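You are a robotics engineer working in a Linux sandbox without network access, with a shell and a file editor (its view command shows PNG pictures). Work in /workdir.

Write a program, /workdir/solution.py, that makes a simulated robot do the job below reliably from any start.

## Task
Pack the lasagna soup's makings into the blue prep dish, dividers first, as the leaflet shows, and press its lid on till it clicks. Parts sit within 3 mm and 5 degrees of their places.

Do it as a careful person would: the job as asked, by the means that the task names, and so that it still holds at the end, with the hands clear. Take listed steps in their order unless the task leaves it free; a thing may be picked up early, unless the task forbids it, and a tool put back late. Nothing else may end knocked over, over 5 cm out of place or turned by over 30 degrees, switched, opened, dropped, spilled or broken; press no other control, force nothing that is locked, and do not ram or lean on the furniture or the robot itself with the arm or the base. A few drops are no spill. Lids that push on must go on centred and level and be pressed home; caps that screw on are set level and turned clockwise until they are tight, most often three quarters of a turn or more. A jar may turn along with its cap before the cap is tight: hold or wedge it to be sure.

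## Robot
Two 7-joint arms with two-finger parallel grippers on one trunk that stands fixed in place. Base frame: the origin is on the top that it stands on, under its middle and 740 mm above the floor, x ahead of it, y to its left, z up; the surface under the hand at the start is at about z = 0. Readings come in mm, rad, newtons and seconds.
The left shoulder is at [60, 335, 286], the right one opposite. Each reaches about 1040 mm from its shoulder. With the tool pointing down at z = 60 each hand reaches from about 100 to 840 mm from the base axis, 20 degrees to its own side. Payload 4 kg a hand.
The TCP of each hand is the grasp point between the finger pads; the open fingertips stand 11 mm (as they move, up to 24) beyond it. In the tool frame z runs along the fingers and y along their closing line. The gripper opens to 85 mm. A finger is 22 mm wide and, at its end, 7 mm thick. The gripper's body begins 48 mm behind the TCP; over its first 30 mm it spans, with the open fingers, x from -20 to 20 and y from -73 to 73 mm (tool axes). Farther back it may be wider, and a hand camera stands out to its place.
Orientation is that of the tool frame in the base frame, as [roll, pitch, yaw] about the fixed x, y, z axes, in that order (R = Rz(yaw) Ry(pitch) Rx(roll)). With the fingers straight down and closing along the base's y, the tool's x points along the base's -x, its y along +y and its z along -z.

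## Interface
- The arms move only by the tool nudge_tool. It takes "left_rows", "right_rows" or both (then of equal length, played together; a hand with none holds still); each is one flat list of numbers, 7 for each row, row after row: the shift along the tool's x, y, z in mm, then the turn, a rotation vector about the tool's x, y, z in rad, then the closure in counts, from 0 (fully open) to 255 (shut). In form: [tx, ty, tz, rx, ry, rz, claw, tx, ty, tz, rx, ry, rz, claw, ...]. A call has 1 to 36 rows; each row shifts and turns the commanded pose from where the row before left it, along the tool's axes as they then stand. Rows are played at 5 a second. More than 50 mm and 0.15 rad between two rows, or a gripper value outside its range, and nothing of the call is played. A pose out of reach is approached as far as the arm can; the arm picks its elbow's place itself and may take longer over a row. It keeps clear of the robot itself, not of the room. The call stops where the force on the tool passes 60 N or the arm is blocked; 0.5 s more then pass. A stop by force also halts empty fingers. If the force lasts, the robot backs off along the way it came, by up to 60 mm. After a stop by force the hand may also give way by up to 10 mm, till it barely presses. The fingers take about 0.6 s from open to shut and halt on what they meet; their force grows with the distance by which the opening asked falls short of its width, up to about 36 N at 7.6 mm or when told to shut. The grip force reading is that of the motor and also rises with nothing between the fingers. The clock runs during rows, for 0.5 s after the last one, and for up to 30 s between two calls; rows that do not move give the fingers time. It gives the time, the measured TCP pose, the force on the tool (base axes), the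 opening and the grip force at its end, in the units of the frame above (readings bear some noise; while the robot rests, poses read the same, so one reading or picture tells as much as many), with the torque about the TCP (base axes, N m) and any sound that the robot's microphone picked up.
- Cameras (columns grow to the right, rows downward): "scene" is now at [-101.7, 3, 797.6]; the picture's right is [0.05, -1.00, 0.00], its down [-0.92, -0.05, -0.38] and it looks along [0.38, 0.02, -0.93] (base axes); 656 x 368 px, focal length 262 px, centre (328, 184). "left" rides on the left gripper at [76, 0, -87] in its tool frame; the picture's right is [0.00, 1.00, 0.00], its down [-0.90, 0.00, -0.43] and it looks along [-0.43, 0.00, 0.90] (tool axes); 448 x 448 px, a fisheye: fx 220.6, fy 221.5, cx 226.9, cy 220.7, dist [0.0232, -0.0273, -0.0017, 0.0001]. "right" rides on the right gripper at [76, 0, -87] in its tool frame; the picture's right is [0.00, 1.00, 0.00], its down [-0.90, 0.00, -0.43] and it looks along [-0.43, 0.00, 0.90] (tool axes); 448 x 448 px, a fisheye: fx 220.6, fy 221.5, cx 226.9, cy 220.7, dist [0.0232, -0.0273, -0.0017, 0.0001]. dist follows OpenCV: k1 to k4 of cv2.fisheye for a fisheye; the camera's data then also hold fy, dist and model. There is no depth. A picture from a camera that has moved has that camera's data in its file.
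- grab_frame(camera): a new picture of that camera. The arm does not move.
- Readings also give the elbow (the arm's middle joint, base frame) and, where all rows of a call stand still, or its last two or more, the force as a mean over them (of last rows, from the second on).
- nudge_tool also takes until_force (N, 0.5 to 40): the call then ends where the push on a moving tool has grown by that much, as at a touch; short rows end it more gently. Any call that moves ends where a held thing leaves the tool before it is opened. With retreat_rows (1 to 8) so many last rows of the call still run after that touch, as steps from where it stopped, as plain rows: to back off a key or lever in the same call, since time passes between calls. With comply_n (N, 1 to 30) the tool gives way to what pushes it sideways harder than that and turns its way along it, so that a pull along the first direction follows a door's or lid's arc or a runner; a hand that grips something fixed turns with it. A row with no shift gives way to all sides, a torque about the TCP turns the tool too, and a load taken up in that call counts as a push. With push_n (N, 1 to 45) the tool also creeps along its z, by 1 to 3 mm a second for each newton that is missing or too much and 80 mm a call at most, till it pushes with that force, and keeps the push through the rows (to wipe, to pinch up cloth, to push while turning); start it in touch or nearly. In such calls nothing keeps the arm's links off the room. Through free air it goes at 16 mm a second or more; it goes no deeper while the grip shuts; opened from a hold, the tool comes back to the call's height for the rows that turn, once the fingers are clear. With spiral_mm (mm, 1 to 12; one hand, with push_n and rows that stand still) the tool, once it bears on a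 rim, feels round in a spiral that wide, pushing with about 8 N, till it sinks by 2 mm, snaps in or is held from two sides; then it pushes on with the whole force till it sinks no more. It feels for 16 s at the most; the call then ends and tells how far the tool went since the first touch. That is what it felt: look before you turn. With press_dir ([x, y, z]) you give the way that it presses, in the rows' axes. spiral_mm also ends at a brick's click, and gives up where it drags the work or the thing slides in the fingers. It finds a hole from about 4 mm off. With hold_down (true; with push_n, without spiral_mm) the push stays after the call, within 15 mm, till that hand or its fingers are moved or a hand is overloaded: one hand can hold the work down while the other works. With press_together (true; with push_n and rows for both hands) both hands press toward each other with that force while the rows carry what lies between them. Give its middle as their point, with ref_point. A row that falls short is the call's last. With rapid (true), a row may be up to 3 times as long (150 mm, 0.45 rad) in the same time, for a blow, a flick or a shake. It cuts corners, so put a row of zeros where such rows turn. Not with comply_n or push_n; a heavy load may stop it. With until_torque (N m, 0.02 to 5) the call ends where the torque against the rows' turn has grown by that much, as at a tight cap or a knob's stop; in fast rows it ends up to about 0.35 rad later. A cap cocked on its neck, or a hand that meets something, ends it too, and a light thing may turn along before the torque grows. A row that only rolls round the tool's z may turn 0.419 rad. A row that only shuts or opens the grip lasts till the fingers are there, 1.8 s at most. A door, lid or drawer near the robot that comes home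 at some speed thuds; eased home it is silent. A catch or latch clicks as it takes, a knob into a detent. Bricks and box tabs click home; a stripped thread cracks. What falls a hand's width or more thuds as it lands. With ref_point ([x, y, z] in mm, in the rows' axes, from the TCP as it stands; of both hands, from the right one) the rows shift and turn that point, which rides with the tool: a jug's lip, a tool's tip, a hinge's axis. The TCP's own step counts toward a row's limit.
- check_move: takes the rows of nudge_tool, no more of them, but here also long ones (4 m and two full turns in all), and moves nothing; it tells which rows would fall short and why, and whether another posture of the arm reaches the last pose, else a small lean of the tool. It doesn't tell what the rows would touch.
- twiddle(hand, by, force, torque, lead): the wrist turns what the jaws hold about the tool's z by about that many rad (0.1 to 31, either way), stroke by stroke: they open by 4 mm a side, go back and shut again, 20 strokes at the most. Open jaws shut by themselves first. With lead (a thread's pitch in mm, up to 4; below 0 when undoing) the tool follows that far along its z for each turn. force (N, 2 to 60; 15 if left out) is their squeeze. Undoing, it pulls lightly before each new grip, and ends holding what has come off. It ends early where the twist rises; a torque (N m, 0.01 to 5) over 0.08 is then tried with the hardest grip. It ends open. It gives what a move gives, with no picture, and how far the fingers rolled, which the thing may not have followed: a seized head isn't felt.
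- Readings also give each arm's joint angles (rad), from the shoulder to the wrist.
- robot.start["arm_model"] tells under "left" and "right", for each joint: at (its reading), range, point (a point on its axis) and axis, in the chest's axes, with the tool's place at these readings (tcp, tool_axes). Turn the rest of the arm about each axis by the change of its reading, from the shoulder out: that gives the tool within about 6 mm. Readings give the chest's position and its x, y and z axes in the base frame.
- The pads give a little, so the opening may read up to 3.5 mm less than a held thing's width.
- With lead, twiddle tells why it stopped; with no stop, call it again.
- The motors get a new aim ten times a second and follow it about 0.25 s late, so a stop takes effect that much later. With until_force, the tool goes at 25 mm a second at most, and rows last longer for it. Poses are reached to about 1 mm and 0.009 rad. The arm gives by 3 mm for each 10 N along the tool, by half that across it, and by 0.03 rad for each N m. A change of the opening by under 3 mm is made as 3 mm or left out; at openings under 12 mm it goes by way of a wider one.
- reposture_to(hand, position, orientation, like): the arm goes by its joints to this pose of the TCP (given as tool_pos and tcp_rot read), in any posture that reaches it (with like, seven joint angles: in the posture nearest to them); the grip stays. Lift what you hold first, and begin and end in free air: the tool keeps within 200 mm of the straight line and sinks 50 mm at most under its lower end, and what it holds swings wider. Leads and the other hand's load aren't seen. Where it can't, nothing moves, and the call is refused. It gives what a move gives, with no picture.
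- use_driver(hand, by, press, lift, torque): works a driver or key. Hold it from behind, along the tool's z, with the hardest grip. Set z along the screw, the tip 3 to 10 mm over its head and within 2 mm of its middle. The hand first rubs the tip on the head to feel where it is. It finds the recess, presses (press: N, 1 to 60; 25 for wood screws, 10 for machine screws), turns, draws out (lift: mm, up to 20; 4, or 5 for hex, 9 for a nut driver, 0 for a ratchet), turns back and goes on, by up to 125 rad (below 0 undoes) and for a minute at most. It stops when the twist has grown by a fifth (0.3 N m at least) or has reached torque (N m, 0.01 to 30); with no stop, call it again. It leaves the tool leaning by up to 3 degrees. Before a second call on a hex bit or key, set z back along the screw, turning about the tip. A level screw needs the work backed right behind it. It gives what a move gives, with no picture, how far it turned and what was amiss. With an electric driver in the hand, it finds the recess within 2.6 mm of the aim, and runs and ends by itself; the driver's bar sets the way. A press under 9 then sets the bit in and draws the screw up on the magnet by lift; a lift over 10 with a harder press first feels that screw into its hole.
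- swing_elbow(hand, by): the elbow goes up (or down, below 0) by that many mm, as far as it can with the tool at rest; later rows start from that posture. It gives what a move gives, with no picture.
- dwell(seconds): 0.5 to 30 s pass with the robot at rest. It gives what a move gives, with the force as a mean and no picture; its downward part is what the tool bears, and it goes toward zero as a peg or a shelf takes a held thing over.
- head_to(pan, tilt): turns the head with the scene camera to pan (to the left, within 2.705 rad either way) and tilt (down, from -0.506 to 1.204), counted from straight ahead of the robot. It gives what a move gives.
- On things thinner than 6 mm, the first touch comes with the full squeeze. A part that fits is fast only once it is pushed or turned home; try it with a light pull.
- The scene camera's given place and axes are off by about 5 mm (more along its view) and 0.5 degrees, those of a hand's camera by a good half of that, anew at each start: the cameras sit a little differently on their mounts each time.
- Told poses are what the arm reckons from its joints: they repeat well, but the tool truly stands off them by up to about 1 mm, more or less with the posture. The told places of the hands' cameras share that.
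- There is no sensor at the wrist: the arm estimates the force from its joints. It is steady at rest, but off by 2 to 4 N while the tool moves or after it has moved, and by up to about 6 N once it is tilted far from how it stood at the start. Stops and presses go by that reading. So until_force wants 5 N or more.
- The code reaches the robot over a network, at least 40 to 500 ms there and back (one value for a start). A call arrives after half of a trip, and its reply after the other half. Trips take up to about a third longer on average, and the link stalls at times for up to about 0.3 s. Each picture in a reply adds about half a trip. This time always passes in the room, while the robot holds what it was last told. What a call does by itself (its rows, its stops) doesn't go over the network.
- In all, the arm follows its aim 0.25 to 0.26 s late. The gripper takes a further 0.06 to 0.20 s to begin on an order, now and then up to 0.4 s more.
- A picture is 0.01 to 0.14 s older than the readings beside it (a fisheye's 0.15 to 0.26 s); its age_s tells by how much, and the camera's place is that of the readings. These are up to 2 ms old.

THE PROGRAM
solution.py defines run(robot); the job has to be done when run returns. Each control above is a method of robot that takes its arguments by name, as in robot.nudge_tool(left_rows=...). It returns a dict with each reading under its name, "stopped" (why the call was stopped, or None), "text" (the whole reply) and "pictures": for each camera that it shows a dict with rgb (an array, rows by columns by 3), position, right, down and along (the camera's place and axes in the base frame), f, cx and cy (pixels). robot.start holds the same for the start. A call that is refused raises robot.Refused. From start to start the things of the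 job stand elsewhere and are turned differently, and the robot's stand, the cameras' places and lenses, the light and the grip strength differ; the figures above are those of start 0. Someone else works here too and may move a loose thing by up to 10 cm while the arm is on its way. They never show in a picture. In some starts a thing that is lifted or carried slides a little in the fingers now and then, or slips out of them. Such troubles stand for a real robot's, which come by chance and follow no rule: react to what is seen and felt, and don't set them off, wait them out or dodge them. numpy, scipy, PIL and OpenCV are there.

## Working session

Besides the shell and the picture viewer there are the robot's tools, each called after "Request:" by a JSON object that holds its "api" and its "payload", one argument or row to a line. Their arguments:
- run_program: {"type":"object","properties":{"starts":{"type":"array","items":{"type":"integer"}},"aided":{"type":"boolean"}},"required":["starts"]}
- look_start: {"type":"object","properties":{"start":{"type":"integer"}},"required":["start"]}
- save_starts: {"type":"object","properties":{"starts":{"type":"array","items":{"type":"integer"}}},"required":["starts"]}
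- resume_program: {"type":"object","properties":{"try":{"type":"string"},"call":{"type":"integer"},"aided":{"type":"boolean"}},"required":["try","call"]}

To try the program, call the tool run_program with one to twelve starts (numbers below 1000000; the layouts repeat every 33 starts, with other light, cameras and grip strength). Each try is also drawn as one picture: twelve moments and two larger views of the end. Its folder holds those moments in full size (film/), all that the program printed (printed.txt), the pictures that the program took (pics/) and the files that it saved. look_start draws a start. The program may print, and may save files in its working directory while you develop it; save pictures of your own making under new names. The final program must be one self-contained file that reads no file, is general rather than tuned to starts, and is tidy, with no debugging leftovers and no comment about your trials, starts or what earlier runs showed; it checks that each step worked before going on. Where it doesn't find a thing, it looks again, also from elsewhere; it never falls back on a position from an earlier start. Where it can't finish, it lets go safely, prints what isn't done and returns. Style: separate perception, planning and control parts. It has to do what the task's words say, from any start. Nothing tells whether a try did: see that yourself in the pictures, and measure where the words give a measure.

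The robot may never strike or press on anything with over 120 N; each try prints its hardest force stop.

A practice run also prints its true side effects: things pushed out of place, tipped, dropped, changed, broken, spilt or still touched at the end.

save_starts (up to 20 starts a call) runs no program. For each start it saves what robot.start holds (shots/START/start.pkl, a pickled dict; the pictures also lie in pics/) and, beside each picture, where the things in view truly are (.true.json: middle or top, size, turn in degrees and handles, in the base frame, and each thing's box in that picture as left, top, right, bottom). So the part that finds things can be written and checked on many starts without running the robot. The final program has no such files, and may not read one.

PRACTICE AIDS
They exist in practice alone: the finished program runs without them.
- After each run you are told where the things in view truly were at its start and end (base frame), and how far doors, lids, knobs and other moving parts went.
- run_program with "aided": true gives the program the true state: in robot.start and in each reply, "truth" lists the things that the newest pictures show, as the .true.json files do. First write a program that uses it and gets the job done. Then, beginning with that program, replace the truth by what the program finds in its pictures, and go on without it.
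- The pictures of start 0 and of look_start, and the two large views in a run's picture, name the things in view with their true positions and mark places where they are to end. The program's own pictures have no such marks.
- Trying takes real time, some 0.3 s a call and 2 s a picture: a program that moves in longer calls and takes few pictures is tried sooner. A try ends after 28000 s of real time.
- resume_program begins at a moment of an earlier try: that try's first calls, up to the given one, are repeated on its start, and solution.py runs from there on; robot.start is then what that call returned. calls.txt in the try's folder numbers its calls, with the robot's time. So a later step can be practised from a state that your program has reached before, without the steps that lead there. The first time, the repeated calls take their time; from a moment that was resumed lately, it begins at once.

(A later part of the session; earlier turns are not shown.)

```bash
cd /workdir; ls; ls src dev; wc -l src/*; cat dev/mk.sh; cat src/a_geometry.py src/b_things.py
```

```text
dev
pics
runs
shots
solution.py
src
src_old1
start0
view
dev:
cal006.pkl
col.py
data.py
dishcal.py
dropstat.py
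ds.py
explore_base.py
fcal.py
fing.py
goon.py
gripmask.pkl
lay.py
leaf.py
leaf2.py
leafmean.npy
mk.sh
mks.sh
plantest.py
pre.py
pv.py
rec.py
s1.py
s10.py
s11.py
s12.py
s13.py
s14.py
s15.py
s16.py
s2.py
s3.py
s4.py
s5.py
s6.py
s7.py
s8.py
s9.py
state.py
stub.py
t1.py
tk.py
trace.py
v1.py
v2.py
v3.py
v4.py
v5.py
v6.py
x1.py
x10.py
x11.py
x2.py
x3.py
x4.py
x5.py
x6.py
x7.py
x8.py
x9.py
xlib.py

src:
a_geometry.py
b_things.py
c_camera.py
d_eyes.py
d_looks.py
e_arm.py
f_plan.py
g_control.py
h_job.py
  152 src/a_geometry.py
   96 src/b_things.py
  310 src/c_camera.py
  195 src/d_eyes.py
  157 src/d_looks.py
  112 src/e_arm.py
  203 src/f_plan.py
  105 src/g_control.py
  364 src/h_job.py
 1694 total
#!/bin/bash
# usage: mk.sh [extra dev files...]  (no args: with recorder;  "final": clean)
cd /workdir
S="src/a_geometry.py src/b_things.py src/c_camera.py src/d_looks.py src/d_eyes.py src/e_arm.py src/f_plan.py src/g_control.py src/h_job.py"
if [ "$1" = final ]; then cat $S > solution.py; else cat $S dev/rec.py "$@" > solution.py; fi
python -c "import ast,sys; ast.parse(open('solution.py').read())" && python -m pyflakes solution.py 2>/dev/null | head; wc -l solution.py
"""Pack the lasagna soup's makings into the blue prep dish and press its lid on.

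Parts of this file: geometry, the things of the job, perception, planning, control, the job.
Lengths are in mm and angles in rad. A pose is a 4 x 4 matrix, in the base frame unless told otherwise.
"""
import itertools
from dataclasses import dataclass, replace
from functools import cache, cached_property

import cv2
import numpy as np
from scipy import ndimage
from scipy.spatial import ConvexHull
from scipy.spatial.transform import Rotation

# ======================================================================================================
# Geometry
# ======================================================================================================

X, Y, Z = np.eye(3)


def unit(v):
    return v / np.maximum(np.linalg.norm(v, axis=-1, keepdims=True), 1e-12)


def wrap(angle, period=2 * np.pi):
    return (angle + period / 2) % period - period / 2


def rotation(rotvec):
    return cv2.Rodrigues(np.array(rotvec, float))[0]


def rotvec_of(matrix):
    return Rotation.from_matrix(matrix[:3, :3]).as_rotvec()


def pose_of(position=(0, 0, 0), rotvec=(0, 0, 0)):
    pose = np.eye(4)
    pose[:3, :3], pose[:3, 3] = rotation(rotvec), position
    return pose


def flat_pose(x, y, z=0.0, yaw=0.0):
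    return pose_of((x, y, z), Z * yaw)


def inverse(pose):
    out = np.eye(4)
    out[:3, :3] = pose[:3, :3].T
    out[:3, 3] = -out[:3, :3] @ pose[:3, 3]
    return out


def moved(pose, points):
    return np.asarray(points, float) @ pose[:3, :3].T + pose[:3, 3]


def shifted(pose, shift):
    out = pose.copy()
    out[:3, 3] += shift
    return out


def at_height(pose, z):
    return shifted(pose, Z * (z - pose[2, 3]))


def yaw_of(pose):
    return np.arctan2(-pose[0, 1], pose[1, 1])


def apart(a, b):
    """Distance and angle between two poses."""
    return np.linalg.norm(a[:3, 3] - b[:3, 3]), np.linalg.norm(rotvec_of(a[:3, :3].T @ b[:3, :3]))


def box_points(xs, ys, zs):
    return np.array(list(itertools.product(xs, ys, zs)), float)


def ring_points(half_x, half_y, radius, z, per_corner=6):
    """A rounded rectangle, counter-clockwise from above; a circle where the radius is the half size."""
    out = []
    for k, (sx, sy) in enumerate(((1, 1), (-1, 1), (-1, -1), (1, -1))):
        for a in (k + (np.arange(per_corner) + 0.5) / per_corner) * np.pi / 2:
            reach = radius / np.cos(np.pi / 4 / per_corner)
            out.append((sx * (half_x - radius) + reach * np.cos(a), sy * (half_y - radius) + reach * np.sin(a), z))
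    return np.array(out)


def segment_gaps(a0, a1, b0, b1):
    """Shortest distances between segments a and b; the arguments broadcast."""
    da, db, w = a1 - a0, b1 - b0, a0 - b0
    aa, bb, ab = (da * da).sum(-1) + 1e-9, (db * db).sum(-1) + 1e-9, (da * db).sum(-1)
    aw, bw = (da * w).sum(-1), (db * w).sum(-1)
    s = np.clip((ab * bw - bb * aw) / np.maximum(aa * bb - ab * ab, 1e-6), 0, 1)
    t = np.clip((ab * s + bw) / bb, 0, 1)
    s = np.clip((ab * t - aw) / aa, 0, 1)
    return np.linalg.norm(w + s[..., None] * da - t[..., None] * db, axis=-1)


class Solid:
    """A convex body, given by points."""

    def __init__(self, points, planes=None):
        self.points = np.asarray(points, float)
        if planes is None:
            planes = np.unique(np.round(ConvexHull(self.points).equations, 5), axis=0)
        self.planes = planes

    def at(self, pose):
        return Solid(moved(pose, self.points), self.planes @ inverse(pose))

    def gaps(self, points):
        """How far points lie outside (never more than the true distance); below 0 inside."""
        return (points @ self.planes[:, :3].T + self.planes[:, 3]).max(-1)

    def hides(self, eye, points, margin):
        """Whether the body, grown by margin, lies between the eye and each point."""
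        start = self.planes[:, :3] @ eye + self.planes[:, 3] - margin
        slope = (points - eye) @ self.planes[:, :3].T
        with np.errstate(divide="ignore", invalid="ignore"):
            t = -start / slope
        enter = np.where(slope < 0, t, 0).max(-1)
        leave = np.where(slope >= 0, t, 1).min(-1)
        return np.maximum(enter, 0) < np.minimum(leave, 1)


class Backdrop:
    """A body that spoils the edges of whatever is seen in front of it, too."""

    def __init__(self, body):
        self.body = body

    def hides(self, eye, points, margin):
        return self.body.hides(eye, eye + 4 * (points - eye), margin)


class Rod:
    """A segment with a radius."""

    def __init__(self, a, b, radius):
        self.a, self.b, self.radius = np.asarray(a, float), np.asarray(b, float), radius

    def gaps(self, points):
        return segment_gaps(points, points, self.a, self.b) - self.radius

    def hides(self, eye, points, margin):
        return segment_gaps(eye, points, self.a, self.b) < self.radius + margin


# ======================================================================================================
# The things of the job
# ======================================================================================================

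FLOOR, DIVIDER_TOP, RIM = 6.0, 54.0, 58.0  # heights in the dish
CROSSING = 30.0  # where the dividers cross, along the dish from its middle
SLOT = 24.0  # from the holder's middle to each of its slots
SKIRT, LID_TOP, KNOB = 8.0, 11.0, 34.0  # the lid's inner depth, the height of its plate, its knob's width
SHEET_FOOT, SHEET_TOP = np.array([0, -96.5, 0]), np.array([0, 44.5, 265])  # the leaflet's slope
FULL_TURN, HALF_TURN, ROUND = 2 * np.pi, np.pi, 0.0


def block(length, width, height, x=0.0, y=0.0, z=0.0):
    return Solid(box_points((x - length / 2, x + length / 2), (y - width / 2, y + width / 2), (z, z + height)))


def frustum(foot_radius, top_radius, low, high):
    return Solid(np.vstack([ring_points(r, r, r, z, 4) for r, z in ((foot_radius, low), (top_radius, high))]))


@dataclass(eq=False)
class Thing:
    """A thing's frame lies under its middle, with x along it. The dish's x points to its small compartments."""
    name: str
    shape: str
    size: tuple
    period: float  # it looks the same after this turn
    place: np.ndarray = None  # its pose in the dish, as the leaflet shows it
    solids: list = None
    rest: float = 0.0  # the height of its underside where it waits
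    pose: np.ndarray = None  # where it was last seen
    sided: bool = False  # whether it is known which way round it stands
    packed: bool = False
    lost: bool = False  # it has fallen from the hand, near `pose`

    def __post_init__(self):
        self.solids = self.solids or [block(*self.size)]

    @property
    def is_divider(self):
        return self.shape in ("long", "short")

    def bodies(self, pose=None):
        return [solid.at(self.pose if pose is None else pose) for solid in self.solids]

    def nearest_alike(self, pose, to):
        """Of the poses that look like `pose`, the one that is turned most like `to`."""
        turn = yaw_of(inverse(pose) @ to)
        return pose @ flat_pose(0, 0, 0, turn - wrap(turn, self.period) if self.period else turn)


class Kit:
    """All things of the job; `parts` go into the dish in this order."""

    def __init__(self):
        walls = [block(220, 5, RIM, y=y) for y in (-77.5, 77.5)] + [block(5, 160, RIM, x=x) for x in (-107.5, 107.5)]
        stand = np.array([end + X * x for end in (SHEET_FOOT, SHEET_TOP, -SHEET_FOOT) for x in (-210, 210)])
        tub = [frustum(23, 27.5, 0, 42)]
        link = [Solid(np.vstack([ring_points(r, r, r, way * x, 3)[:, [2, 0, 1]] + 14 * Z
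                                 for x, r in ((41, 13.7), (50, 10.5), (54.5, 4)) for way in (-1, 1)]))]
        self.dish = Thing("prep dish", "dish", (220, 160, RIM), FULL_TURN, solids=walls)
        self.leaflet = Thing("leaflet", "leaflet", (420, 193, 265), FULL_TURN, solids=[Solid(stand)])
        self.holder = Thing("divider holder", "holder", (100, 84, 20), FULL_TURN)
        self.parts = [
            Thing("long divider", "long", (209, 4, 48), FULL_TURN, flat_pose(0, 0, FLOOR), rest=6),
            Thing("short divider", "short", (149, 4, 48), HALF_TURN, flat_pose(CROSSING, 0, FLOOR, np.pi / 2), rest=6),
            Thing("first sausage", "sausage", (109, 29, 28), HALF_TURN, flat_pose(-38, 54, FLOOR), link, 5),
            Thing("second sausage", "sausage", (109, 29, 28), HALF_TURN, flat_pose(-38, 22, FLOOR), link, 5),
            Thing("noodle bundle", "noodles", (114, 50, 26), HALF_TURN, flat_pose(-38, -38, FLOOR)),
            Thing("onion tub", "onion", (55, 55, 42), ROUND, flat_pose(68, 38, FLOOR, -np.pi / 4), tub),
            Thing("spinach tub", "spinach", (55, 55, 42), ROUND, flat_pose(68, -38, FLOOR, np.pi / 4), tub)]
        self.lid = Thing("lid", "lid", (229, 169, 33), HALF_TURN, flat_pose(0, 0, RIM - SKIRT),
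                         [block(229, 169, LID_TOP), frustum(KNOB / 2, KNOB / 2, LID_TOP, 33)])
        self.things = [self.leaflet, self.dish, self.holder, *self.parts, self.lid]

    def known(self, but=()):
        return [thing for thing in self.things if thing.pose is not None and thing not in but]

    def goal(self, part):
        return self.dish.pose @ part.place

    def twins(self, thing):
        return [part for part in self.parts if part.shape == thing.shape and part is not thing and not part.packed]

    def note(self, thing, pose):
        """Note where a thing is seen. What is packed goes along with the dish."""
        if thing is self.dish and thing.pose is not None:
            pose = replace(thing, period=HALF_TURN).nearest_alike(pose, thing.pose)
            for part in self.things:
                if part.packed:
                    part.pose = pose @ inverse(thing.pose) @ part.pose
        if thing is self.holder:
            for divider, side in zip(self.parts, (SLOT, -SLOT)):
                divider.pose = pose @ flat_pose(0, side, divider.rest)
        thing.pose, thing.lost = pose, False
```

```bash
cd /workdir; cat src/c_camera.py src/d_looks.py
```

```text
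# ======================================================================================================
# Perception: pictures and their tints
# ======================================================================================================

FISHEYE_FIELD = 1.02  # how far from the axis a fisheye's picture is usable
TABLE = np.array([[-120.0, -680.0], [860.0, 680.0]])  # the part of the top on which things are looked for


def ramp(value, zero, one):
    return np.clip((value - zero) / (one - zero), 0, 1)


def sample(image, uv, outside=None):
    """An image's values at pixel places, of any shape."""
    flat = uv.reshape(-1, 2).astype(np.float32)
    rows = np.pad(flat, ((0, -len(flat) % 512 + 512), (0, 0))).reshape(-1, 512, 2)
    border = cv2.BORDER_REPLICATE if outside is None else cv2.BORDER_CONSTANT
    out = cv2.remap(image, rows, None, cv2.INTER_LINEAR, borderMode=border, borderValue=outside or 0)
    return out.reshape(-1, *image.shape[2:])[:len(flat)].reshape(uv.shape[:-1] + image.shape[2:])


def redness(rgb):
    return np.log((rgb[..., 0] + 6) / (rgb[..., 1] + 6))


def yellowness(rgb):
    return np.log((rgb[..., 1] + 6) / (rgb[..., 2] + 6))


def brightness(rgb):
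    return np.log(rgb.mean(-1) + 6)


class View:
    """A picture with its camera's pose (x right, y down). Colours are scaled so that the table's grey is 128."""

    def __init__(self, picture, pose=None, robot_parts=(), tool=None):
        self.rgb = np.asarray(picture["rgb"], np.float32)
        self.focal = np.array([picture["f"], picture.get("fy", picture["f"])], float)
        self.centre = np.array([picture["cx"], picture["cy"]], float)
        self.bend = np.array([*picture["dist"][::-1], 1.0]) if picture.get("model") == "fisheye" else None
        axes = np.column_stack([picture[key] for key in ("right", "down", "along")])
        self.pose = pose_of(picture["position"], rotvec_of(axes)) if pose is None else pose
        self.tool, self.tints = tool, {}

        height, width = self.rgb.shape[:2]
        self.coarse = np.dstack(np.meshgrid(np.arange(1.0, width, 3), np.arange(1.0, height, 3)))
        rays = self.rays(self.coarse)
        self.ground = self.eye + rays * self.eye[2] / np.maximum(-rays[..., 2:], 0.05)
        usable = ~self.covered(robot_parts, 1.0)
        if self.bend is not None:
            usable &= np.linalg.norm((self.coarse - self.centre) / self.focal, axis=-1) < FISHEYE_FIELD
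        usable[[0, -1]] = usable[:, [0, -1]] = False
        self.usable = usable
        self.rgb *= 128 / self.grey()

    @property
    def eye(self):
        return self.pose[:3, 3]

    def project(self, points, pose=None):
        local = moved(inverse(self.pose if pose is None else pose), points)
        if self.bend is None:
            return self.centre + self.focal * local[..., :2] / np.maximum(local[..., 2:], 1.0)
        off = np.maximum(np.hypot(local[..., :1], local[..., 1:2]), 1e-9)
        angle = np.minimum(np.arctan2(off, local[..., 2:]), 1.5)
        return self.centre + self.focal * local[..., :2] * (angle * np.polyval(self.bend, angle ** 2) / off)

    def rays(self, uv):
        flat = (uv - self.centre) / self.focal
        depth = np.ones_like(flat[..., :1])
        if self.bend is not None:
            bent = angle = np.clip(np.linalg.norm(flat, axis=-1, keepdims=True), 1e-9, 1.3)
            for _ in range(4):
                angle = bent / np.polyval(self.bend, angle ** 2)
            depth = bent / np.tan(angle)
        return unit(np.concatenate([flat, depth], -1)) @ self.pose[:3, :3].T

    def covered(self, bodies, margin):
        """On the coarse grid of pixels, where any of the bodies is in front of the table."""
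        out = np.zeros(self.ground.shape[:2], bool)
        for body in bodies:
            out |= body.hides(self.eye, self.ground, margin)
        return out

    def grey(self):
        """The table's colour: the commonest of the dull ones."""
        on_table = ((self.ground[..., :2] > TABLE[0]) & (self.ground[..., :2] < TABLE[1])).all(-1)
        colours = sample(cv2.blur(self.rgb, (3, 3)), self.coarse[self.usable & (on_table | (on_table.mean() < 0.1))])
        tone, middle = np.column_stack([redness(colours), yellowness(colours)]), np.zeros(2)
        for radius in (0.35, 0.2, 0.1, 0.06):
            distance = np.linalg.norm(tone - middle, axis=1)
            dull = distance <= max(radius, np.percentile(distance, 10))
            middle = np.median(tone[dull], 0)
        return np.maximum(np.median(colours[dull], 0), 10)

    def sees(self, points, blockers=(), margin=1.5):
        """Which of the points lie in the picture with neither the robot nor a blocker in front of them."""
        seen = sample(self.usable.astype(np.float32), (self.project(points) - 1) / 3, 0.0) > 0.9
        for body in blockers:
            seen[seen] = ~body.hides(self.eye, points[seen], margin)
        return seen

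    def pixels(self, length):
        """About how many pixels a length on the table takes, as an odd number."""
        return int(length * self.focal[0] / (1.1 * max(self.eye[2] - 30, 60))) // 2 * 2 + 1

    def tint(self, name):
        """For each pixel, from 0 to 1, how much it looks like the named stuff."""
        if name not in self.tints:
            self.tints[name] = TINTS[name](self).astype(np.float32)
        return self.tints[name]

    @cached_property
    def tone(self):
        """Hue (degrees), saturation, and brightness against the table."""
        smooth = cv2.GaussianBlur(self.rgb, (0, 0), 0.6)
        red, yellow = redness(smooth), yellowness(smooth)
        return np.degrees(np.arctan2(yellow, red)), np.hypot(red, yellow), brightness(smooth) - np.log(134)

    def morphed(self, image, operation, size):
        return cv2.morphologyEx(image, operation, np.ones((max(self.pixels(size), 3),) * 2, np.uint8))

    def coloured(self, hue, width, dull, vivid):
        return ramp(np.abs(wrap(self.tone[0] - hue, 360)), 1.6 * width, width) * ramp(self.tone[1], dull, vivid)

    def pale(self, size, faint, clear):
        """Colourless patches, narrower than `size`, that are lighter than what lies around them."""
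        light = np.log(cv2.GaussianBlur(self.rgb, (0, 0), 0.6).min(-1) + 6)
        return ramp(self.morphed(light, cv2.MORPH_TOPHAT, size), faint, clear) * ramp(self.tone[1], 0.4, 0.25) * ramp(self.tone[2], -0.7, -0.3)


TINTS = {
    "blue": lambda view: view.coloured(-133, 25, 0.08, 0.22),
    "orange": lambda view: view.coloured(48, 14, 0.45, 0.65),
    "stripe": lambda view: np.maximum(view.tint("orange"), view.coloured(46, 16, 0.2, 0.35) * ramp(
        view.morphed(redness(cv2.blur(view.rgb, (3, 3))), cv2.MORPH_TOPHAT, 16), 0.04, 0.12)),
    "wood": lambda view: view.coloured(52, 18, 0.15, 0.28),
    "brown": lambda view: view.morphed(view.coloured(38, 20, 0.15, 0.35) * ramp(view.tone[2], 0.15, -0.1), cv2.MORPH_CLOSE, 8),
    "yellow": lambda view: view.coloured(72, 10, 0.25, 0.45),
    "red": lambda view: view.coloured(2, 16, 0.3, 0.55),
    "straw": lambda view: view.coloured(84, 22, 0.06, 0.16),
    "green": lambda view: view.coloured(133, 22, 0.1, 0.3),
    "ice": lambda view: view.coloured(-155, 35, 0.03, 0.08) * ramp(view.tone[1], 0.35, 0.22) * ramp(view.tone[2], -0.5, -0.1),
    "line": lambda view: view.pale(16, 0.03, 0.18),
    "white": lambda view: view.pale(90, 0.08, 0.25) * ramp(view.tone[2], -0.05, 0.15),
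    "paper": lambda view: ramp(view.tone[1], 0.16, 0.08) * ramp(view.tone[2], -0.15, 0.2),
    "print": lambda view: ramp(view.morphed(view.tone[2], cv2.MORPH_BLACKHAT, 150), 0.15, 0.45)}

# ======================================================================================================
# Perception: matching patterns of tints
# ======================================================================================================

UNSEEN = 0.3  # what a probe reads where the picture tells nothing


def reading(view, tint, blur, hidden):
    """A tint, smoothed over `blur` mm, and neutral where the robot or a hidden patch is."""
    image, side = view.tint(tint), view.pixels(blur)
    if tint == "line":
        image = cv2.dilate(image, np.ones((side, side), np.uint8))
    shown = cv2.resize((view.usable & ~hidden).astype(np.float32), None, fx=3, fy=3)
    shown = cv2.copyMakeBorder(shown, 0, 3, 0, 3, cv2.BORDER_CONSTANT)[:image.shape[0], :image.shape[1]]
    return UNSEEN + (cv2.blur(image, (side, side)) - UNSEEN) * shown


def scan(view, pattern, turns, area, step, hidden, count=4):
    """Slide a pattern, as (tint, points, weight) groups, over an area of the table in each of the turns (poses).

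    Gives the best few (score, pose) that lie apart from each other.
    """
    pad = int(max(np.linalg.norm(points, axis=1).max() for _, points, _ in pattern) / step) + 2
    xs, ys = (np.arange(low - pad * step, high + pad * step, step) for low, high in area.T)
    plane = np.dstack(np.meshgrid(xs, ys, 0.0, indexing="ij"))
    rows, columns = len(xs) - 2 * pad, len(ys) - 2 * pad
    images = {tint: reading(view, tint, step, hidden) for tint, _, _ in pattern}
    places = cache(lambda z: view.project(plane + Z * z).astype(np.float32))
    layer = cache(lambda tint, z: sample(images[tint], places(z), UNSEEN))

    best, which = np.full((rows, columns), -9, np.float32), np.zeros((rows, columns), int)
    for k, turn in enumerate(turns):
        score = np.zeros((rows, columns), np.float32)
        for tint, points, weight in pattern:
            total = np.zeros((rows, columns), np.float32)
            for x, y, z in np.rint(moved(turn, points) / step).astype(int):
                total += layer(tint, z * step)[pad + x:pad + x + rows, pad + y:pad + y + columns]
            score += total * (weight / len(points))
        which[score > best] = k
        best = np.maximum(best, score)
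    peaks = np.argwhere(best == ndimage.maximum_filter(best, int(24 / step) | 1))
    peaks = peaks[np.argsort(-best[tuple(peaks.T)])[:count]]
    return [(float(best[i, k]), shifted(turns[which[i, k]], plane[pad + i, pad + k])) for i, k in peaks]


def polish(views, pattern, start, spread, hidden):
    """Improve a pose by drawing many around it, again and again; `spread` is for shifts and turns in its own axes."""
    images = [{tint: reading(view, tint, 3, mask) for tint, _, _ in pattern} for view, mask in zip(views, hidden)]
    draws, mean, cover = np.random.default_rng(0), np.zeros(6), np.diag(np.square(spread))
    for _ in range(9):
        steps = np.vstack([mean, draws.multivariate_normal(mean, cover, 400)])
        turned = Rotation.from_rotvec(steps[:, 3:]).as_matrix().transpose(0, 2, 1)
        scores = sum(weight * sample(image[tint], view.project(moved(start, points @ turned + steps[:, None, :3])), UNSEEN).mean(1)
                     for view, image in zip(views, images) for tint, points, weight in pattern) / len(views)
        elite = steps[np.argsort(-scores)[:30]]
        mean, cover = elite.mean(0), 0.25 * cover + 0.9 * np.cov(elite.T)
    return float(scores[0]), start @ pose_of(steps[0, :3], steps[0, 3:])

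# ======================================================================================================
# Perception: fitting outlines to edges
# ======================================================================================================


def resample(line, spacing, closed=True):
    """Evenly spaced points along a polyline, and its direction at each."""
    nodes = np.vstack([line, line[:1]]) if closed else np.asarray(line, float)
    steps = np.diff(nodes, axis=0)
    ends = np.concatenate([[0], np.cumsum(np.linalg.norm(steps, axis=1))])
    count = max(int(ends[-1] / spacing), 1)
    s = (np.arange(count) + 0.5) * ends[-1] / count
    k = np.clip(np.searchsorted(ends, s) - 1, 0, len(steps) - 1)
    return nodes[k] + unit(steps[k]) * (s - ends[k])[:, None], unit(steps[k])


def silhouette(points, eye):
    """The outline of a convex body, counter-clockwise as the eye sees it."""
    rays = unit(points - eye)
    back = -unit(rays.mean(0))
    right = unit(np.cross(np.eye(3)[np.abs(back).argmin()], back))
    flat = rays @ np.column_stack([right, np.cross(back, right)]) / np.maximum(-rays @ back, 0.05)[:, None]
    return points[ConvexHull(flat).vertices]


@dataclass
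class Stroke:
    """Points of a model's outline with its direction. Crossing it from left to right, the cue falls by `least` or more."""
    points: np.ndarray
    directions: np.ndarray
    cue: callable
    least: float
    weight: float = 1.0
    slack: float = 0.5  # how far, in mm, the real edge may stray from it


def find_edges(view, pose, stroke, reach):
    """Search across a stroke, by `reach` pixels. Gives the pixels found, the normals there, and how sure each is."""
    uv = view.project(moved(pose, stroke.points))
    along = unit(view.project(moved(pose, stroke.points + 0.5 * stroke.directions)) - uv)
    normals = np.column_stack([-along[:, 1], along[:, 0]])
    step = 0.5
    offsets = np.arange(-reach - 4, reach + 4.01, step)
    grid = uv[:, None, None] + offsets[:, None, None] * normals[:, None, None] \
        + np.array([-1.0, 0.0, 1.0])[:, None] * along[:, None, None]
    profile = stroke.cue(sample(view.rgb, grid).mean(2))
    fall, slope = (-ndimage.gaussian_filter1d(profile, blur / step, axis=1, order=1) * 2.5 / step for blur in (1.0, 0.7))
    merit = np.minimum(fall, 3 * stroke.least + 0.3 * fall) * (np.abs(offsets) <= reach) * (1 - 0.35 * (offsets / (reach + 1)) ** 2)
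    rows, k = np.arange(len(uv)), np.clip(merit.argmax(1), 8, len(offsets) - 9)
    strength = fall[rows, k] / stroke.least
    window = k[:, None] + np.arange(-3, 4)
    k = window[rows, slope[rows[:, None], window].argmax(1)]
    before, peak, after = slope[rows, k - 1], slope[rows, k], slope[rows, k + 1]
    fine = np.clip(0.5 * (before - after) / np.minimum(before - 2 * peak + after, -1e-6), -1, 1)
    return uv + (offsets[k] + fine * step)[:, None] * normals, normals, np.clip(strength - 0.5, 0, 1) * (strength > 1)


@dataclass
class Fit:
    pose: np.ndarray
    support: float  # the share of the outline in sight that lies on edges
    seen: float  # the share of the outline that is in sight
    spread: np.ndarray  # how uncertain the shifts and turns are


def fit_outline(views, outline, start, spread, reaches, blockers=(), pivot=np.zeros(3)):
    """Shift and turn a model, in its own axes and by about `spread`, till its outline lies on the pictures' edges.

    outline(eye) gives the model's strokes for an eye in the model's frame; the model turns about its point `pivot`.
    """
    spread, params = np.array(spread, float) + 1e-6, np.zeros(6)

    def place(p):
        return start @ pose_of(pivot + p[:3], p[3:]) @ pose_of(-pivot)

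    def misses(p):
        return np.concatenate([((view.project(moved(place(p), points)) - found) * normals).sum(1)
                               for view, points, found, normals, *_ in edges])

    for reach in reaches:
        edges, whole = [], 0.0
        for view in views:
            for stroke in outline(moved(inverse(place(params)), view.eye)):
                seen = view.sees(moved(place(params), stroke.points), blockers)
                whole += stroke.weight * len(seen)
                if seen.any():
                    part = replace(stroke, points=stroke.points[seen], directions=stroke.directions[seen])
                    slack = stroke.slack * view.focal[0] / np.linalg.norm(moved(place(params), part.points) - view.eye, axis=1)
                    edges.append((view, part.points, *find_edges(view, place(params), part, reach),
                                  np.full(seen.sum(), stroke.weight), np.maximum(slack, 1.2)))
        if not edges:
            return Fit(start, 0.0, 0.0, spread)
        sure, weights, slack = (np.concatenate([edge[k] for edge in edges]) for k in (4, 5, 6))
        for scale in (reach, reach / 2, reach / 3, reach / 3):
            miss = misses(params)
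            jac = np.column_stack([(misses(params + d) - miss) / d.sum() if size > 1e-5 else 0 * miss
                                   for d, size in zip(np.diag(spread * 1e-3), spread)])
            w = sure * weights / (1 + (miss / scale) ** 2) ** 2
            normal = jac.T @ (w[:, None] * jac) + np.diag(spread ** -2.0)
            params -= np.linalg.solve(normal, jac.T @ (w * miss) + params / spread ** 2)
    support = np.average((np.abs(misses(params)) < slack) & (sure > 0), weights=weights)
    return Fit(place(params), float(support), weights.sum() / whole, np.sqrt(np.diag(np.linalg.inv(normal))))

# ======================================================================================================
# Perception: what the things look like
# ======================================================================================================


def spread_along(half_x, half_y, radius, z, spacing):
    return resample(ring_points(half_x, half_y, radius, z), spacing)[0]


def circle(radius, z, count):
    angles = np.arange(count) * 2 * np.pi / count
    return np.column_stack([radius * np.cos(angles), radius * np.sin(angles), np.full(count, float(z))])


def on_sheet(across, up):
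    """Points on the leaflet's page: `across` in mm from its middle, `up` from 0 at its foot to 1."""
    return np.array([SHEET_FOOT + s * (SHEET_TOP - SHEET_FOOT) + X * u for u in across for s in up])


def divider_pattern(tint, half):
    along = np.linspace(4 - half, half - 4, 14)
    return [(tint, box_points(along, [0], (46, 34)), 0.8),
            (tint, box_points(along, (-7, 7), [48]), -0.3),
            (tint, box_points((-half - 12, -half - 6, half + 6, half + 12), [0], [46]), -0.2),
            ("wood", box_points((-36, -12, 12, 36), (14, 26, 38), [14]), 0.2)]


def tub_pattern(tint, rim):
    return [(tint, np.vstack([circle(8, 36, 5), circle(18, 38, 10)]), 0.75), (rim, circle(26, 42, 16), 0.25),
            (tint, circle(36, 42, 12), -0.6), ("wood", circle(12, 38, 6), -0.3)]


PATTERNS = {
    "leaflet": [("print", on_sheet((-165, -135, -65, -35, 35, 65, 135, 165), (0.44, 0.72)), 0.35),
                ("print", on_sheet((-115, -85, 75, 105, 135), (0.12, 0.2)), 0.35),
                ("paper", on_sheet((-190, -170, -25, 20, 185), (0.05, 0.14, 0.23)), 0.2),
                ("paper", on_sheet((130, 160, 190), [0.95]), 0.1),
                ("print", on_sheet((-190, -170, -25, 20, 185), (0.05, 0.14, 0.23)), -0.3),
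                ("paper", np.vstack([on_sheet((-225, 225), (0.05, 0.15, 0.25)), on_sheet((-180, -90, 0, 90, 180), [-0.05])]), -0.2)],
    "dish": [("blue", spread_along(106, 76, 5, RIM - 2, 18), 0.8), ("blue", spread_along(104, 74, 5, 10, 35), 0.2),
             ("blue", spread_along(117, 87, 10, RIM, 18), -0.8)],
    "holder": [("stripe", box_points(np.linspace(-70, 70, 12), [-SLOT], (52, 40)), 0.5),
               ("wood", box_points((-43, -22, 0, 22, 43), (-36, -10, 0, 10, 36), [20]), 0.4),
               ("white", box_points(np.linspace(-100, 100, 14), [SLOT], [52]), 0.2),
               ("wood", spread_along(88, 55, 9, 20, 20), -0.4), ("wood", box_points((-70, -60, 60, 70), (0, SLOT), [30]), -0.2)],
    "long": divider_pattern("line", 104.5),
    "short": divider_pattern("stripe", 74.5),
    "sausage": [("brown", box_points(np.linspace(-46, 46, 9), (-7, 0, 7), [16]), 1.0),
                ("brown", spread_along(61, 19, 19, 14, 12), -0.7), ("orange", box_points((-40, 0, 40), [0], [20]), -0.1)],
    "noodles": [("yellow", box_points((-50, -37, -24, 24, 37, 50), (-18, 0, 18), [26]), 0.7),
                ("red", box_points((-7, 7), (-18, 0, 18), [26]), 0.3), ("yellow", spread_along(66, 34, 9, 26, 15), -0.5)],
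    "onion": tub_pattern("straw", "line"),
    "spinach": tub_pattern("green", "green"),
    "lid": [("line", spread_along(113, 83, 3, 8, 14), 0.7), ("ice", np.vstack([circle(4, 33, 3), circle(11, 32, 6)]), 0.3),
            ("line", spread_along(98, 68, 3, 8, 25), -0.25), ("line", spread_along(128, 98, 9, 8, 30), -0.25),
            ("ice", circle(32, 33, 8), -0.15)]}


def blueness(rgb):
    return rgb @ np.float32([-1, 0, 1])


def warmth(rgb):
    return rgb @ np.float32([1, 0, -1])


def greenness(rgb):
    return rgb @ np.float32([-0.5, 1, -0.5])


def ruddiness(rgb):
    return -greenness(rgb)


def whiteness(rgb):
    return rgb.min(-1)


def iciness(rgb):
    return rgb.mean(-1) + 2 * np.minimum(blueness(rgb), 20)


def darkness(rgb):
    return -brightness(rgb)


def ball_points(centre, radius):
    return np.vstack([circle(radius * np.cos(a), radius * np.sin(a), 24) for a in np.linspace(-1.5, 1.5, 13)]) + centre


DISH_HULL = np.vstack([ring_points(109, 79, 6, 0)] + [ring_points(109.7 - d, 79.7 - d, 6 - d, RIM - 2.5 + 2.5 * np.sin(a))
                                                      for a in np.linspace(0, np.pi / 2, 5) for d in [2.5 - 2.5 * np.cos(a)]])
SAUSAGE_HULL = np.vstack([ball_points((x, 0, 14), 13.5) for x in (-40.7, 40.7)])
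NOODLE_HULL = box_points((-56.5, 56.5), (-24.6, 24.6), (1.5, 24.1))
TUB_HULL = np.vstack([circle(23, 0, 48), circle(27.5, 42, 48)])
LID_HULL = np.vstack([ring_points(114.5, 84.5, 1, z) for z in (0, SKIRT)])


def contour(hull, eye, spacing, cue, least, weight=1.0):
    return Stroke(*resample(silhouette(hull, eye), spacing), cue, least, weight)


def rim(points, eye, spacing, cue, least, weight=1.0):
    """A stroke along a level, counter-clockwise loop."""
    return Stroke(*resample(points if eye[2] > points[0, 2] else points[::-1], spacing), cue, least, weight)


def kept(stroke, which):
    return replace(stroke, points=stroke.points[which], directions=stroke.directions[which])


def dish_outline(eye):
    """The rim's outer edge against the table, and its inner edge on the sides whose outer wall is in sight."""
    outer = contour(DISH_HULL, eye, 3, blueness, 6)
    inner = rim(ring_points(105.2, 75.2, 2, RIM - 1.5)[::-1], eye, 3, brightness, 0.08, 0.5)
    facing = (np.cross(Z, inner.directions) * (eye - inner.points)).sum(1) > 8
    return [kept(outer, outer.points[:, 2] > RIM - 4), kept(inner, facing)]


def divider_outline(half, cue, least, notched):
    def across(x, z, way):
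        return Stroke(box_points([x], (-0.5, 0, 0.5), [z]), np.tile(way * Y, (3, 1)), cue, least, 3.0)

    def outline(eye):
        if abs(eye[1]) > 0.3 * (eye[2] - 48):
            return [contour(box_points((-half, half), (-2, 2), (0, 48)), eye, 2.5, cue, least)]
        sides = [Stroke(*resample(np.array([(-half, -2, 48), (half, -2, 48)]) * [way, way, 1], 2.0, False), cue, least)
                 for way in (-1, 1)]
        ends = [across(way * half, 4 if way * eye[0] > half and abs(eye[1]) < 4 else 48, way) for way in (-1, 1)]
        way = np.sign(CROSSING - eye[0])
        return sides + ends + [across(CROSSING - way * 4.5, 48, way)] * notched
    return outline


def noodle_outline(eye):
    band = [np.array([(way * 13.8, -way * 20, 25), (way * 13.8, way * 20, 25)]) for way in (-1, 1)]
    return [replace(contour(NOODLE_HULL, eye, 2, warmth, 10), slack=1.0)] + [Stroke(*resample(line, 2, False), ruddiness, 8) for line in band]


def onion_outline(eye):
    return [rim(circle(27.5, 42, 48), eye, 2, whiteness, 8), rim(circle(25.5, 42, 48)[::-1], eye, 2, whiteness, 8)]


def lid_outline(eye):
    return [contour(LID_HULL, eye, 3, iciness, 8), rim(circle(16.5, 32, 40), eye, 2, iciness, 8, 0.6)]


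OUTLINES = {
    "dish": dish_outline,
    "long": divider_outline(103.9, whiteness, 8, True),
    "short": divider_outline(73.9, warmth, 7, False),
    "sausage": lambda eye: [contour(SAUSAGE_HULL, eye, 1.5, warmth, 7)],
    "noodles": noodle_outline,
    "onion": onion_outline,
    "spinach": lambda eye: [contour(TUB_HULL, eye, 2, greenness, 5)],
    "lid": lid_outline}
```

```bash
cd /workdir; cat src/d_eyes.py
```

```text
# ======================================================================================================
# Perception: finding and measuring the things
# ======================================================================================================

MOUNT = pose_of((76.3, 0, -87.3), -Y * 0.445) @ flat_pose(0, 0, 0, np.pi / 2)  # a hand's camera in the tool frame


def pad_outline(gap):
    """The edges of the finger pads that a hand's camera sees, in the tool frame."""
    side, tip = gap / 2, fingertip(gap)
    lines = np.array([((11, 1.2, -34), (11, 1.2, -3)), ((11, 7.5, -12), (11, 7.5, -34)), ((9, 0, 0), (-8, 0, 0)),
                      ((-11, 0, -4), (-11, 0, -33)), ((11, 6.5, -37.5), (11, 2.5, -37.5))]) + [0, side, tip]
    pieces = [resample(line, 1.0, False) for line in (*lines, *lines[:, ::-1] * [1, -1, 1])]
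    return [Stroke(*map(np.vstack, zip(*pieces)), darkness, 0.12)]


def measure_mount(picture, gap):
    """Where a hand's camera really sits on its tool, going by the fingers in its picture."""
    view = View(picture, shifted(tool_pose((300, 0, 300)) @ MOUNT, 0))
    pads = inverse(MOUNT)

    def outline(_):
        return [replace(stroke, points=moved(pads, stroke.points), directions=stroke.directions @ pads[:3, :3].T)
                for stroke in pad_outline(gap)]
    fit = fit_outline([view], outline, view.pose, (2, 2, 3, 0.003, 0.003, 0.003), (14, 10, 6, 3, 2, 2))
    return MOUNT @ inverse(fit.pose) @ view.pose if fit.support > 0.4 else MOUNT


LIKELY = {"leaflet": 0.5, "dish": 0.4, "holder": 0.62, "long": 0.45, "short": 0.5, "sausage": 0.5,
          "noodles": 0.5, "onion": 0.58, "spinach": 0.5, "lid": 0.4}  # the least score of a pattern that is there
SUPPORTED = 0.6  # the least share of an outline that lies on edges where the thing is there
LID_EDGES = [block(229, 4, SKIRT, y=y) for y in (-82.5, 82.5)] + [block(4, 169, SKIRT, x=x) for x in (-112.5, 112.5)]


def around(pose, reach):
    return pose[:2, 3] + np.array([[-reach], [reach]])


def dip(profile, places, at):
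    """How far a profile lies under its surroundings near a place."""
    lows = ndimage.uniform_filter1d(profile, 3)[np.abs(places - at) <= 3.5]
    sides = [np.median(profile[np.abs(places - at - way * 9) <= 4]) for way in (-1, 1)]
    return min(sides) - lows.min()


class Eyes:
    """Takes pictures and keeps the poses of the things up to date."""

    def __init__(self, body, kit, pictures):
        self.body, self.kit = body, kit
        self.mounts = {hand: measure_mount(pictures[hand], body.gap(hand)) for hand in HANDS}
        self.first_views = [self.view(camera, pictures[camera]) for camera in ("scene", *HANDS)]
        self.refuted = []  # (thing, pose) where a closer look showed nothing

    def look(self, camera):
        return self.view(camera, self.body.picture(camera))

    def view(self, camera, picture):
        parts = list(TRUNK[:1] if camera == "scene" else TRUNK)
        for hand, arm in self.body.arms.items():
            tool, joints = self.body.tool(hand), arm.forward(self.body.posture(hand))[1][0]
            parts += [arm.pedestal, *(Rod(*link) for link in links(joints)[:2 if hand == camera else 3])]
            if hand == camera:
                parts += [solid.at(tool) for solid in gripper_solids(min(self.body.gap(hand), OPEN))]
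            else:
                parts += [Rod(joints[6], moved(tool, -70 * Z), 50), Solid(box_points((-25, 105), (-70, 70), (-170, -20))).at(tool)]
        if camera == "scene":
            return View(picture, None, parts)
        return View(picture, self.body.tool(camera) @ self.mounts[camera], parts, self.body.tool(camera))

    def blockers(self, thing, view, load=None):
        """The bodies that may hide a thing."""
        kit, bodies = self.kit, []
        for near in kit.known([thing, kit.holder, kit.lid]):
            if not (load and load.part is near) and not (near.packed and thing is kit.dish) and (near.packed or near.shape != thing.shape):
                bodies += near.bodies()
        if load and load.part is not thing:
            held = self.body.tool(load.hand) @ inverse(load.grip)
            bodies += [solid.at(held) for solid in (LID_EDGES if load.part is kit.lid else load.part.solids)]
        return bodies

    def candidates(self, thing, view, area, load=None, height=None):
        """(score, pose) for the places in an area at which a thing seems to stand, the likeliest first."""
        step = 8 if thing is self.kit.leaflet else 4 if np.ptp(area, axis=0).max() > 400 else 2.5
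        period = FULL_TURN if thing.shape == "short" else HALF_TURN if thing is self.kit.dish else thing.period
        count = max(int(period * max(thing.size) / step / 3.2), 1)
        turns = [flat_pose(0, 0, thing.rest if height is None else height, period * k / count) for k in range(count)]
        return scan(view, PATTERNS[thing.shape], turns, area, step, view.covered(self.blockers(thing, view, load), 0.0))

    def fit(self, thing, view, guess, blockers=(), loose=4.0, float_by=1.5):
        """The thing's outline, fitted level and at about the height of the guess."""
        turn = 3 * loose / max(thing.size) if thing.period else 0
        reach = np.clip(1.2 * view.pixels(loose), 3, 10)
        starts = [guess @ pose_of(X * along) for along in ((0, -5, 5) if thing.is_divider and loose > 3 else [0])]
        fits = [fit_outline([view], OUTLINES[thing.shape], start, (loose, loose, 0.3 if thing.is_divider else float_by, 0, 0, turn),
                            (reach, reach * 0.7, 3, 2), blockers) for start in starts]
        fit = max(fits, key=lambda fit: fit.support)
        return replace(fit, pose=at_height(fit.pose, guess[2, 3])) if abs(fit.pose[2, 3] - guess[2, 3]) < 2.5 else fit

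    def search(self, things, views):
        """Look for things all over the table; tells whether all were found."""
        kit, found = self.kit, []
        for thing in things:
            taken = [pose for doubt, pose in self.refuted if doubt.shape == thing.shape] \
                + [twin.pose for twin in kit.twins(thing) if twin.pose is not None and (twin in found or twin not in things)]
            options = [(score * (1 if view is views[0] else 0.9), pose) for view in views
                       for score, pose in self.candidates(thing, view, TABLE)
                       if score > LIKELY[thing.shape] and all(apart(pose, place)[0] > 30 for place in taken)]
            if options:
                kit.note(thing, max(options, key=lambda option: option[0])[1])
                found.append(thing)
        return len(found) == len(things)

    def follow(self, thing, view, load=None):
        """Measure a thing anew, near where it was seen; tells whether it is there."""
        blockers, last = self.blockers(thing, view, load), thing.pose
        if thing is self.kit.dish:
            fits = [self.fit(thing, view, last, blockers)]
            if fits[0].support < 0.93:
                fits += [self.fit(thing, view, pose, blockers, 8)
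                         for score, pose in self.candidates(thing, view, around(last, 130), load)[:2] if score > 0.2]
            fits = sorted([fit for fit in fits if fit.seen > 0.15], key=lambda fit: -fit.support)
        else:
            poses = [pose for score, pose in self.candidates(thing, view, around(last, 130), load) if score > LIKELY[thing.shape]]
            fits = sorted([self.fit(thing, view, pose, blockers) for pose in poses], key=lambda fit: apart(fit.pose, last)[0])
        poses = [fit.pose for fit in fits if fit.support > SUPPORTED]
        if not poses:
            self.refuted.append((thing, last))
            return False
        self.kit.note(thing, poses[0])
        for twin in self.kit.twins(thing):
            others = [pose for pose in (*poses, twin.pose, last) if pose is not None and apart(pose, thing.pose)[0] > 24]
            twin.pose = others[0] if others else None
        return True

    def orient(self, thing, view):
        """Settle which way round a thing stands, where that matters; tells whether the picture shows it."""
        if thing.period != FULL_TURN or thing.sided and thing is self.kit.dish:
            return True
        evidence = self.ribs(view, thing.pose) / 0.3 if thing is self.kit.dish else self.notch(view, thing.pose) / 0.12
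        if abs(evidence) > 1:
            thing.pose, thing.sided = thing.pose @ flat_pose(0, 0, 0, np.pi * (evidence < 0)), True
        return abs(evidence) > 1

    def measure(self, thing, view, guess):
        """The pose of a thing that is expected at `guess`, or None."""
        fit = self.fit(thing, view, guess, self.blockers(thing, view), 3.0)
        return fit.pose if fit.support > SUPPORTED else None

    def measure_in_dish(self, part, view):
        """The pose of a part in or on the dish, or None."""
        goal, blockers = self.kit.goal(part), self.blockers(part, view)
        fits = [self.fit(part, view, goal, blockers, 3.0, 0.02)]
        if fits[0].support < 0.85 and not part.is_divider:
            fits += [self.fit(part, view, pose, blockers, 4.0, 0.02) for score, pose in
                     self.candidates(part, view, around(goal, 80), height=goal[2, 3])[:2] if score > 0.4]
        fit = max(fits, key=lambda fit: fit.support)
        return fit.pose if fit.support > SUPPORTED and fit.seen > 0.15 else None

    def measure_grip(self, part, view, grip):
        """The tool's pose in the frame of the part that it holds, or None. The part may have slid between the pads."""
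        guess, pivot, knob = view.tool @ inverse(grip), grip[:3, 3], part is self.kit.lid
        alike = [Backdrop(body) for near in self.kit.known([part]) if near.shape == part.shape for body in near.bodies()]

        def fit(start, spread, reaches):
            return fit_outline([view], OUTLINES[part.shape], start, spread, reaches, alike, pivot)
        best = fit(guess, (2, 0.7, 0.1, 0, 0, 0.03 if knob else 0.005), (6, 4, 2, 2))
        if best.support < 0.93 and not part.is_divider:
            starts = [guess @ pose_of(pivot - Z * drop, (0, pitch, yaw)) @ pose_of(-pivot) for drop in (0, 4)
                      for pitch in (0, -0.08, 0.08, -0.2, 0.2) for yaw in ((0, -0.06, 0.06) if knob else [0])]
            slid = max((fit(start, (2, 0.7, 3, 0.02 * knob, 0.08, 0.05 if knob else 0.005), (8, 5, 3, 2, 2)) for start in starts),
                       key=lambda fit: fit.support)
            best = slid if slid.support > best.support + 0.1 else best
        return inverse(best.pose) @ view.tool if best.support > 0.45 else None

    def ribs(self, view, pose, load=None):
        """How much more the side walls' ribs show at +x than at -x of the dish."""
        places, evidence = np.arange(-50, 50.1, 0.5), np.zeros(2)
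        for side in (-1, 1):
            points = moved(pose, box_points(places, [side * 71.5], np.linspace(18, 44, 7))).reshape(len(places), -1, 3)
            seen = view.sees(points.reshape(-1, 3), self.blockers(self.kit.dish, view, load)).reshape(len(places), -1)
            light = brightness(sample(view.rgb, view.project(points)))
            detail = np.abs(np.median(ndimage.gaussian_filter1d(light, 2.5, axis=0, order=2), axis=1))
            spots = [np.abs(places - way * CROSSING) < 8 for way in (1, -1)]
            if all(seen[spot].mean() > 0.8 for spot in spots):
                evidence += [detail[spot].mean() for spot in spots]
        return np.log((evidence[0] + 1e-4) / (evidence[1] + 1e-4))

    def notch(self, view, pose):
        """How much more a notch shows at +x than at -x of a divider's top."""
        places = np.arange(-50, 50.1, 0.5)
        points = moved(pose, box_points(places, (-0.7, 0, 0.7), [48]))
        profile = brightness(sample(view.rgb, view.project(points))).reshape(-1, 3).mean(1)
        return dip(profile, places, CROSSING) - dip(profile, places, -CROSSING)
```

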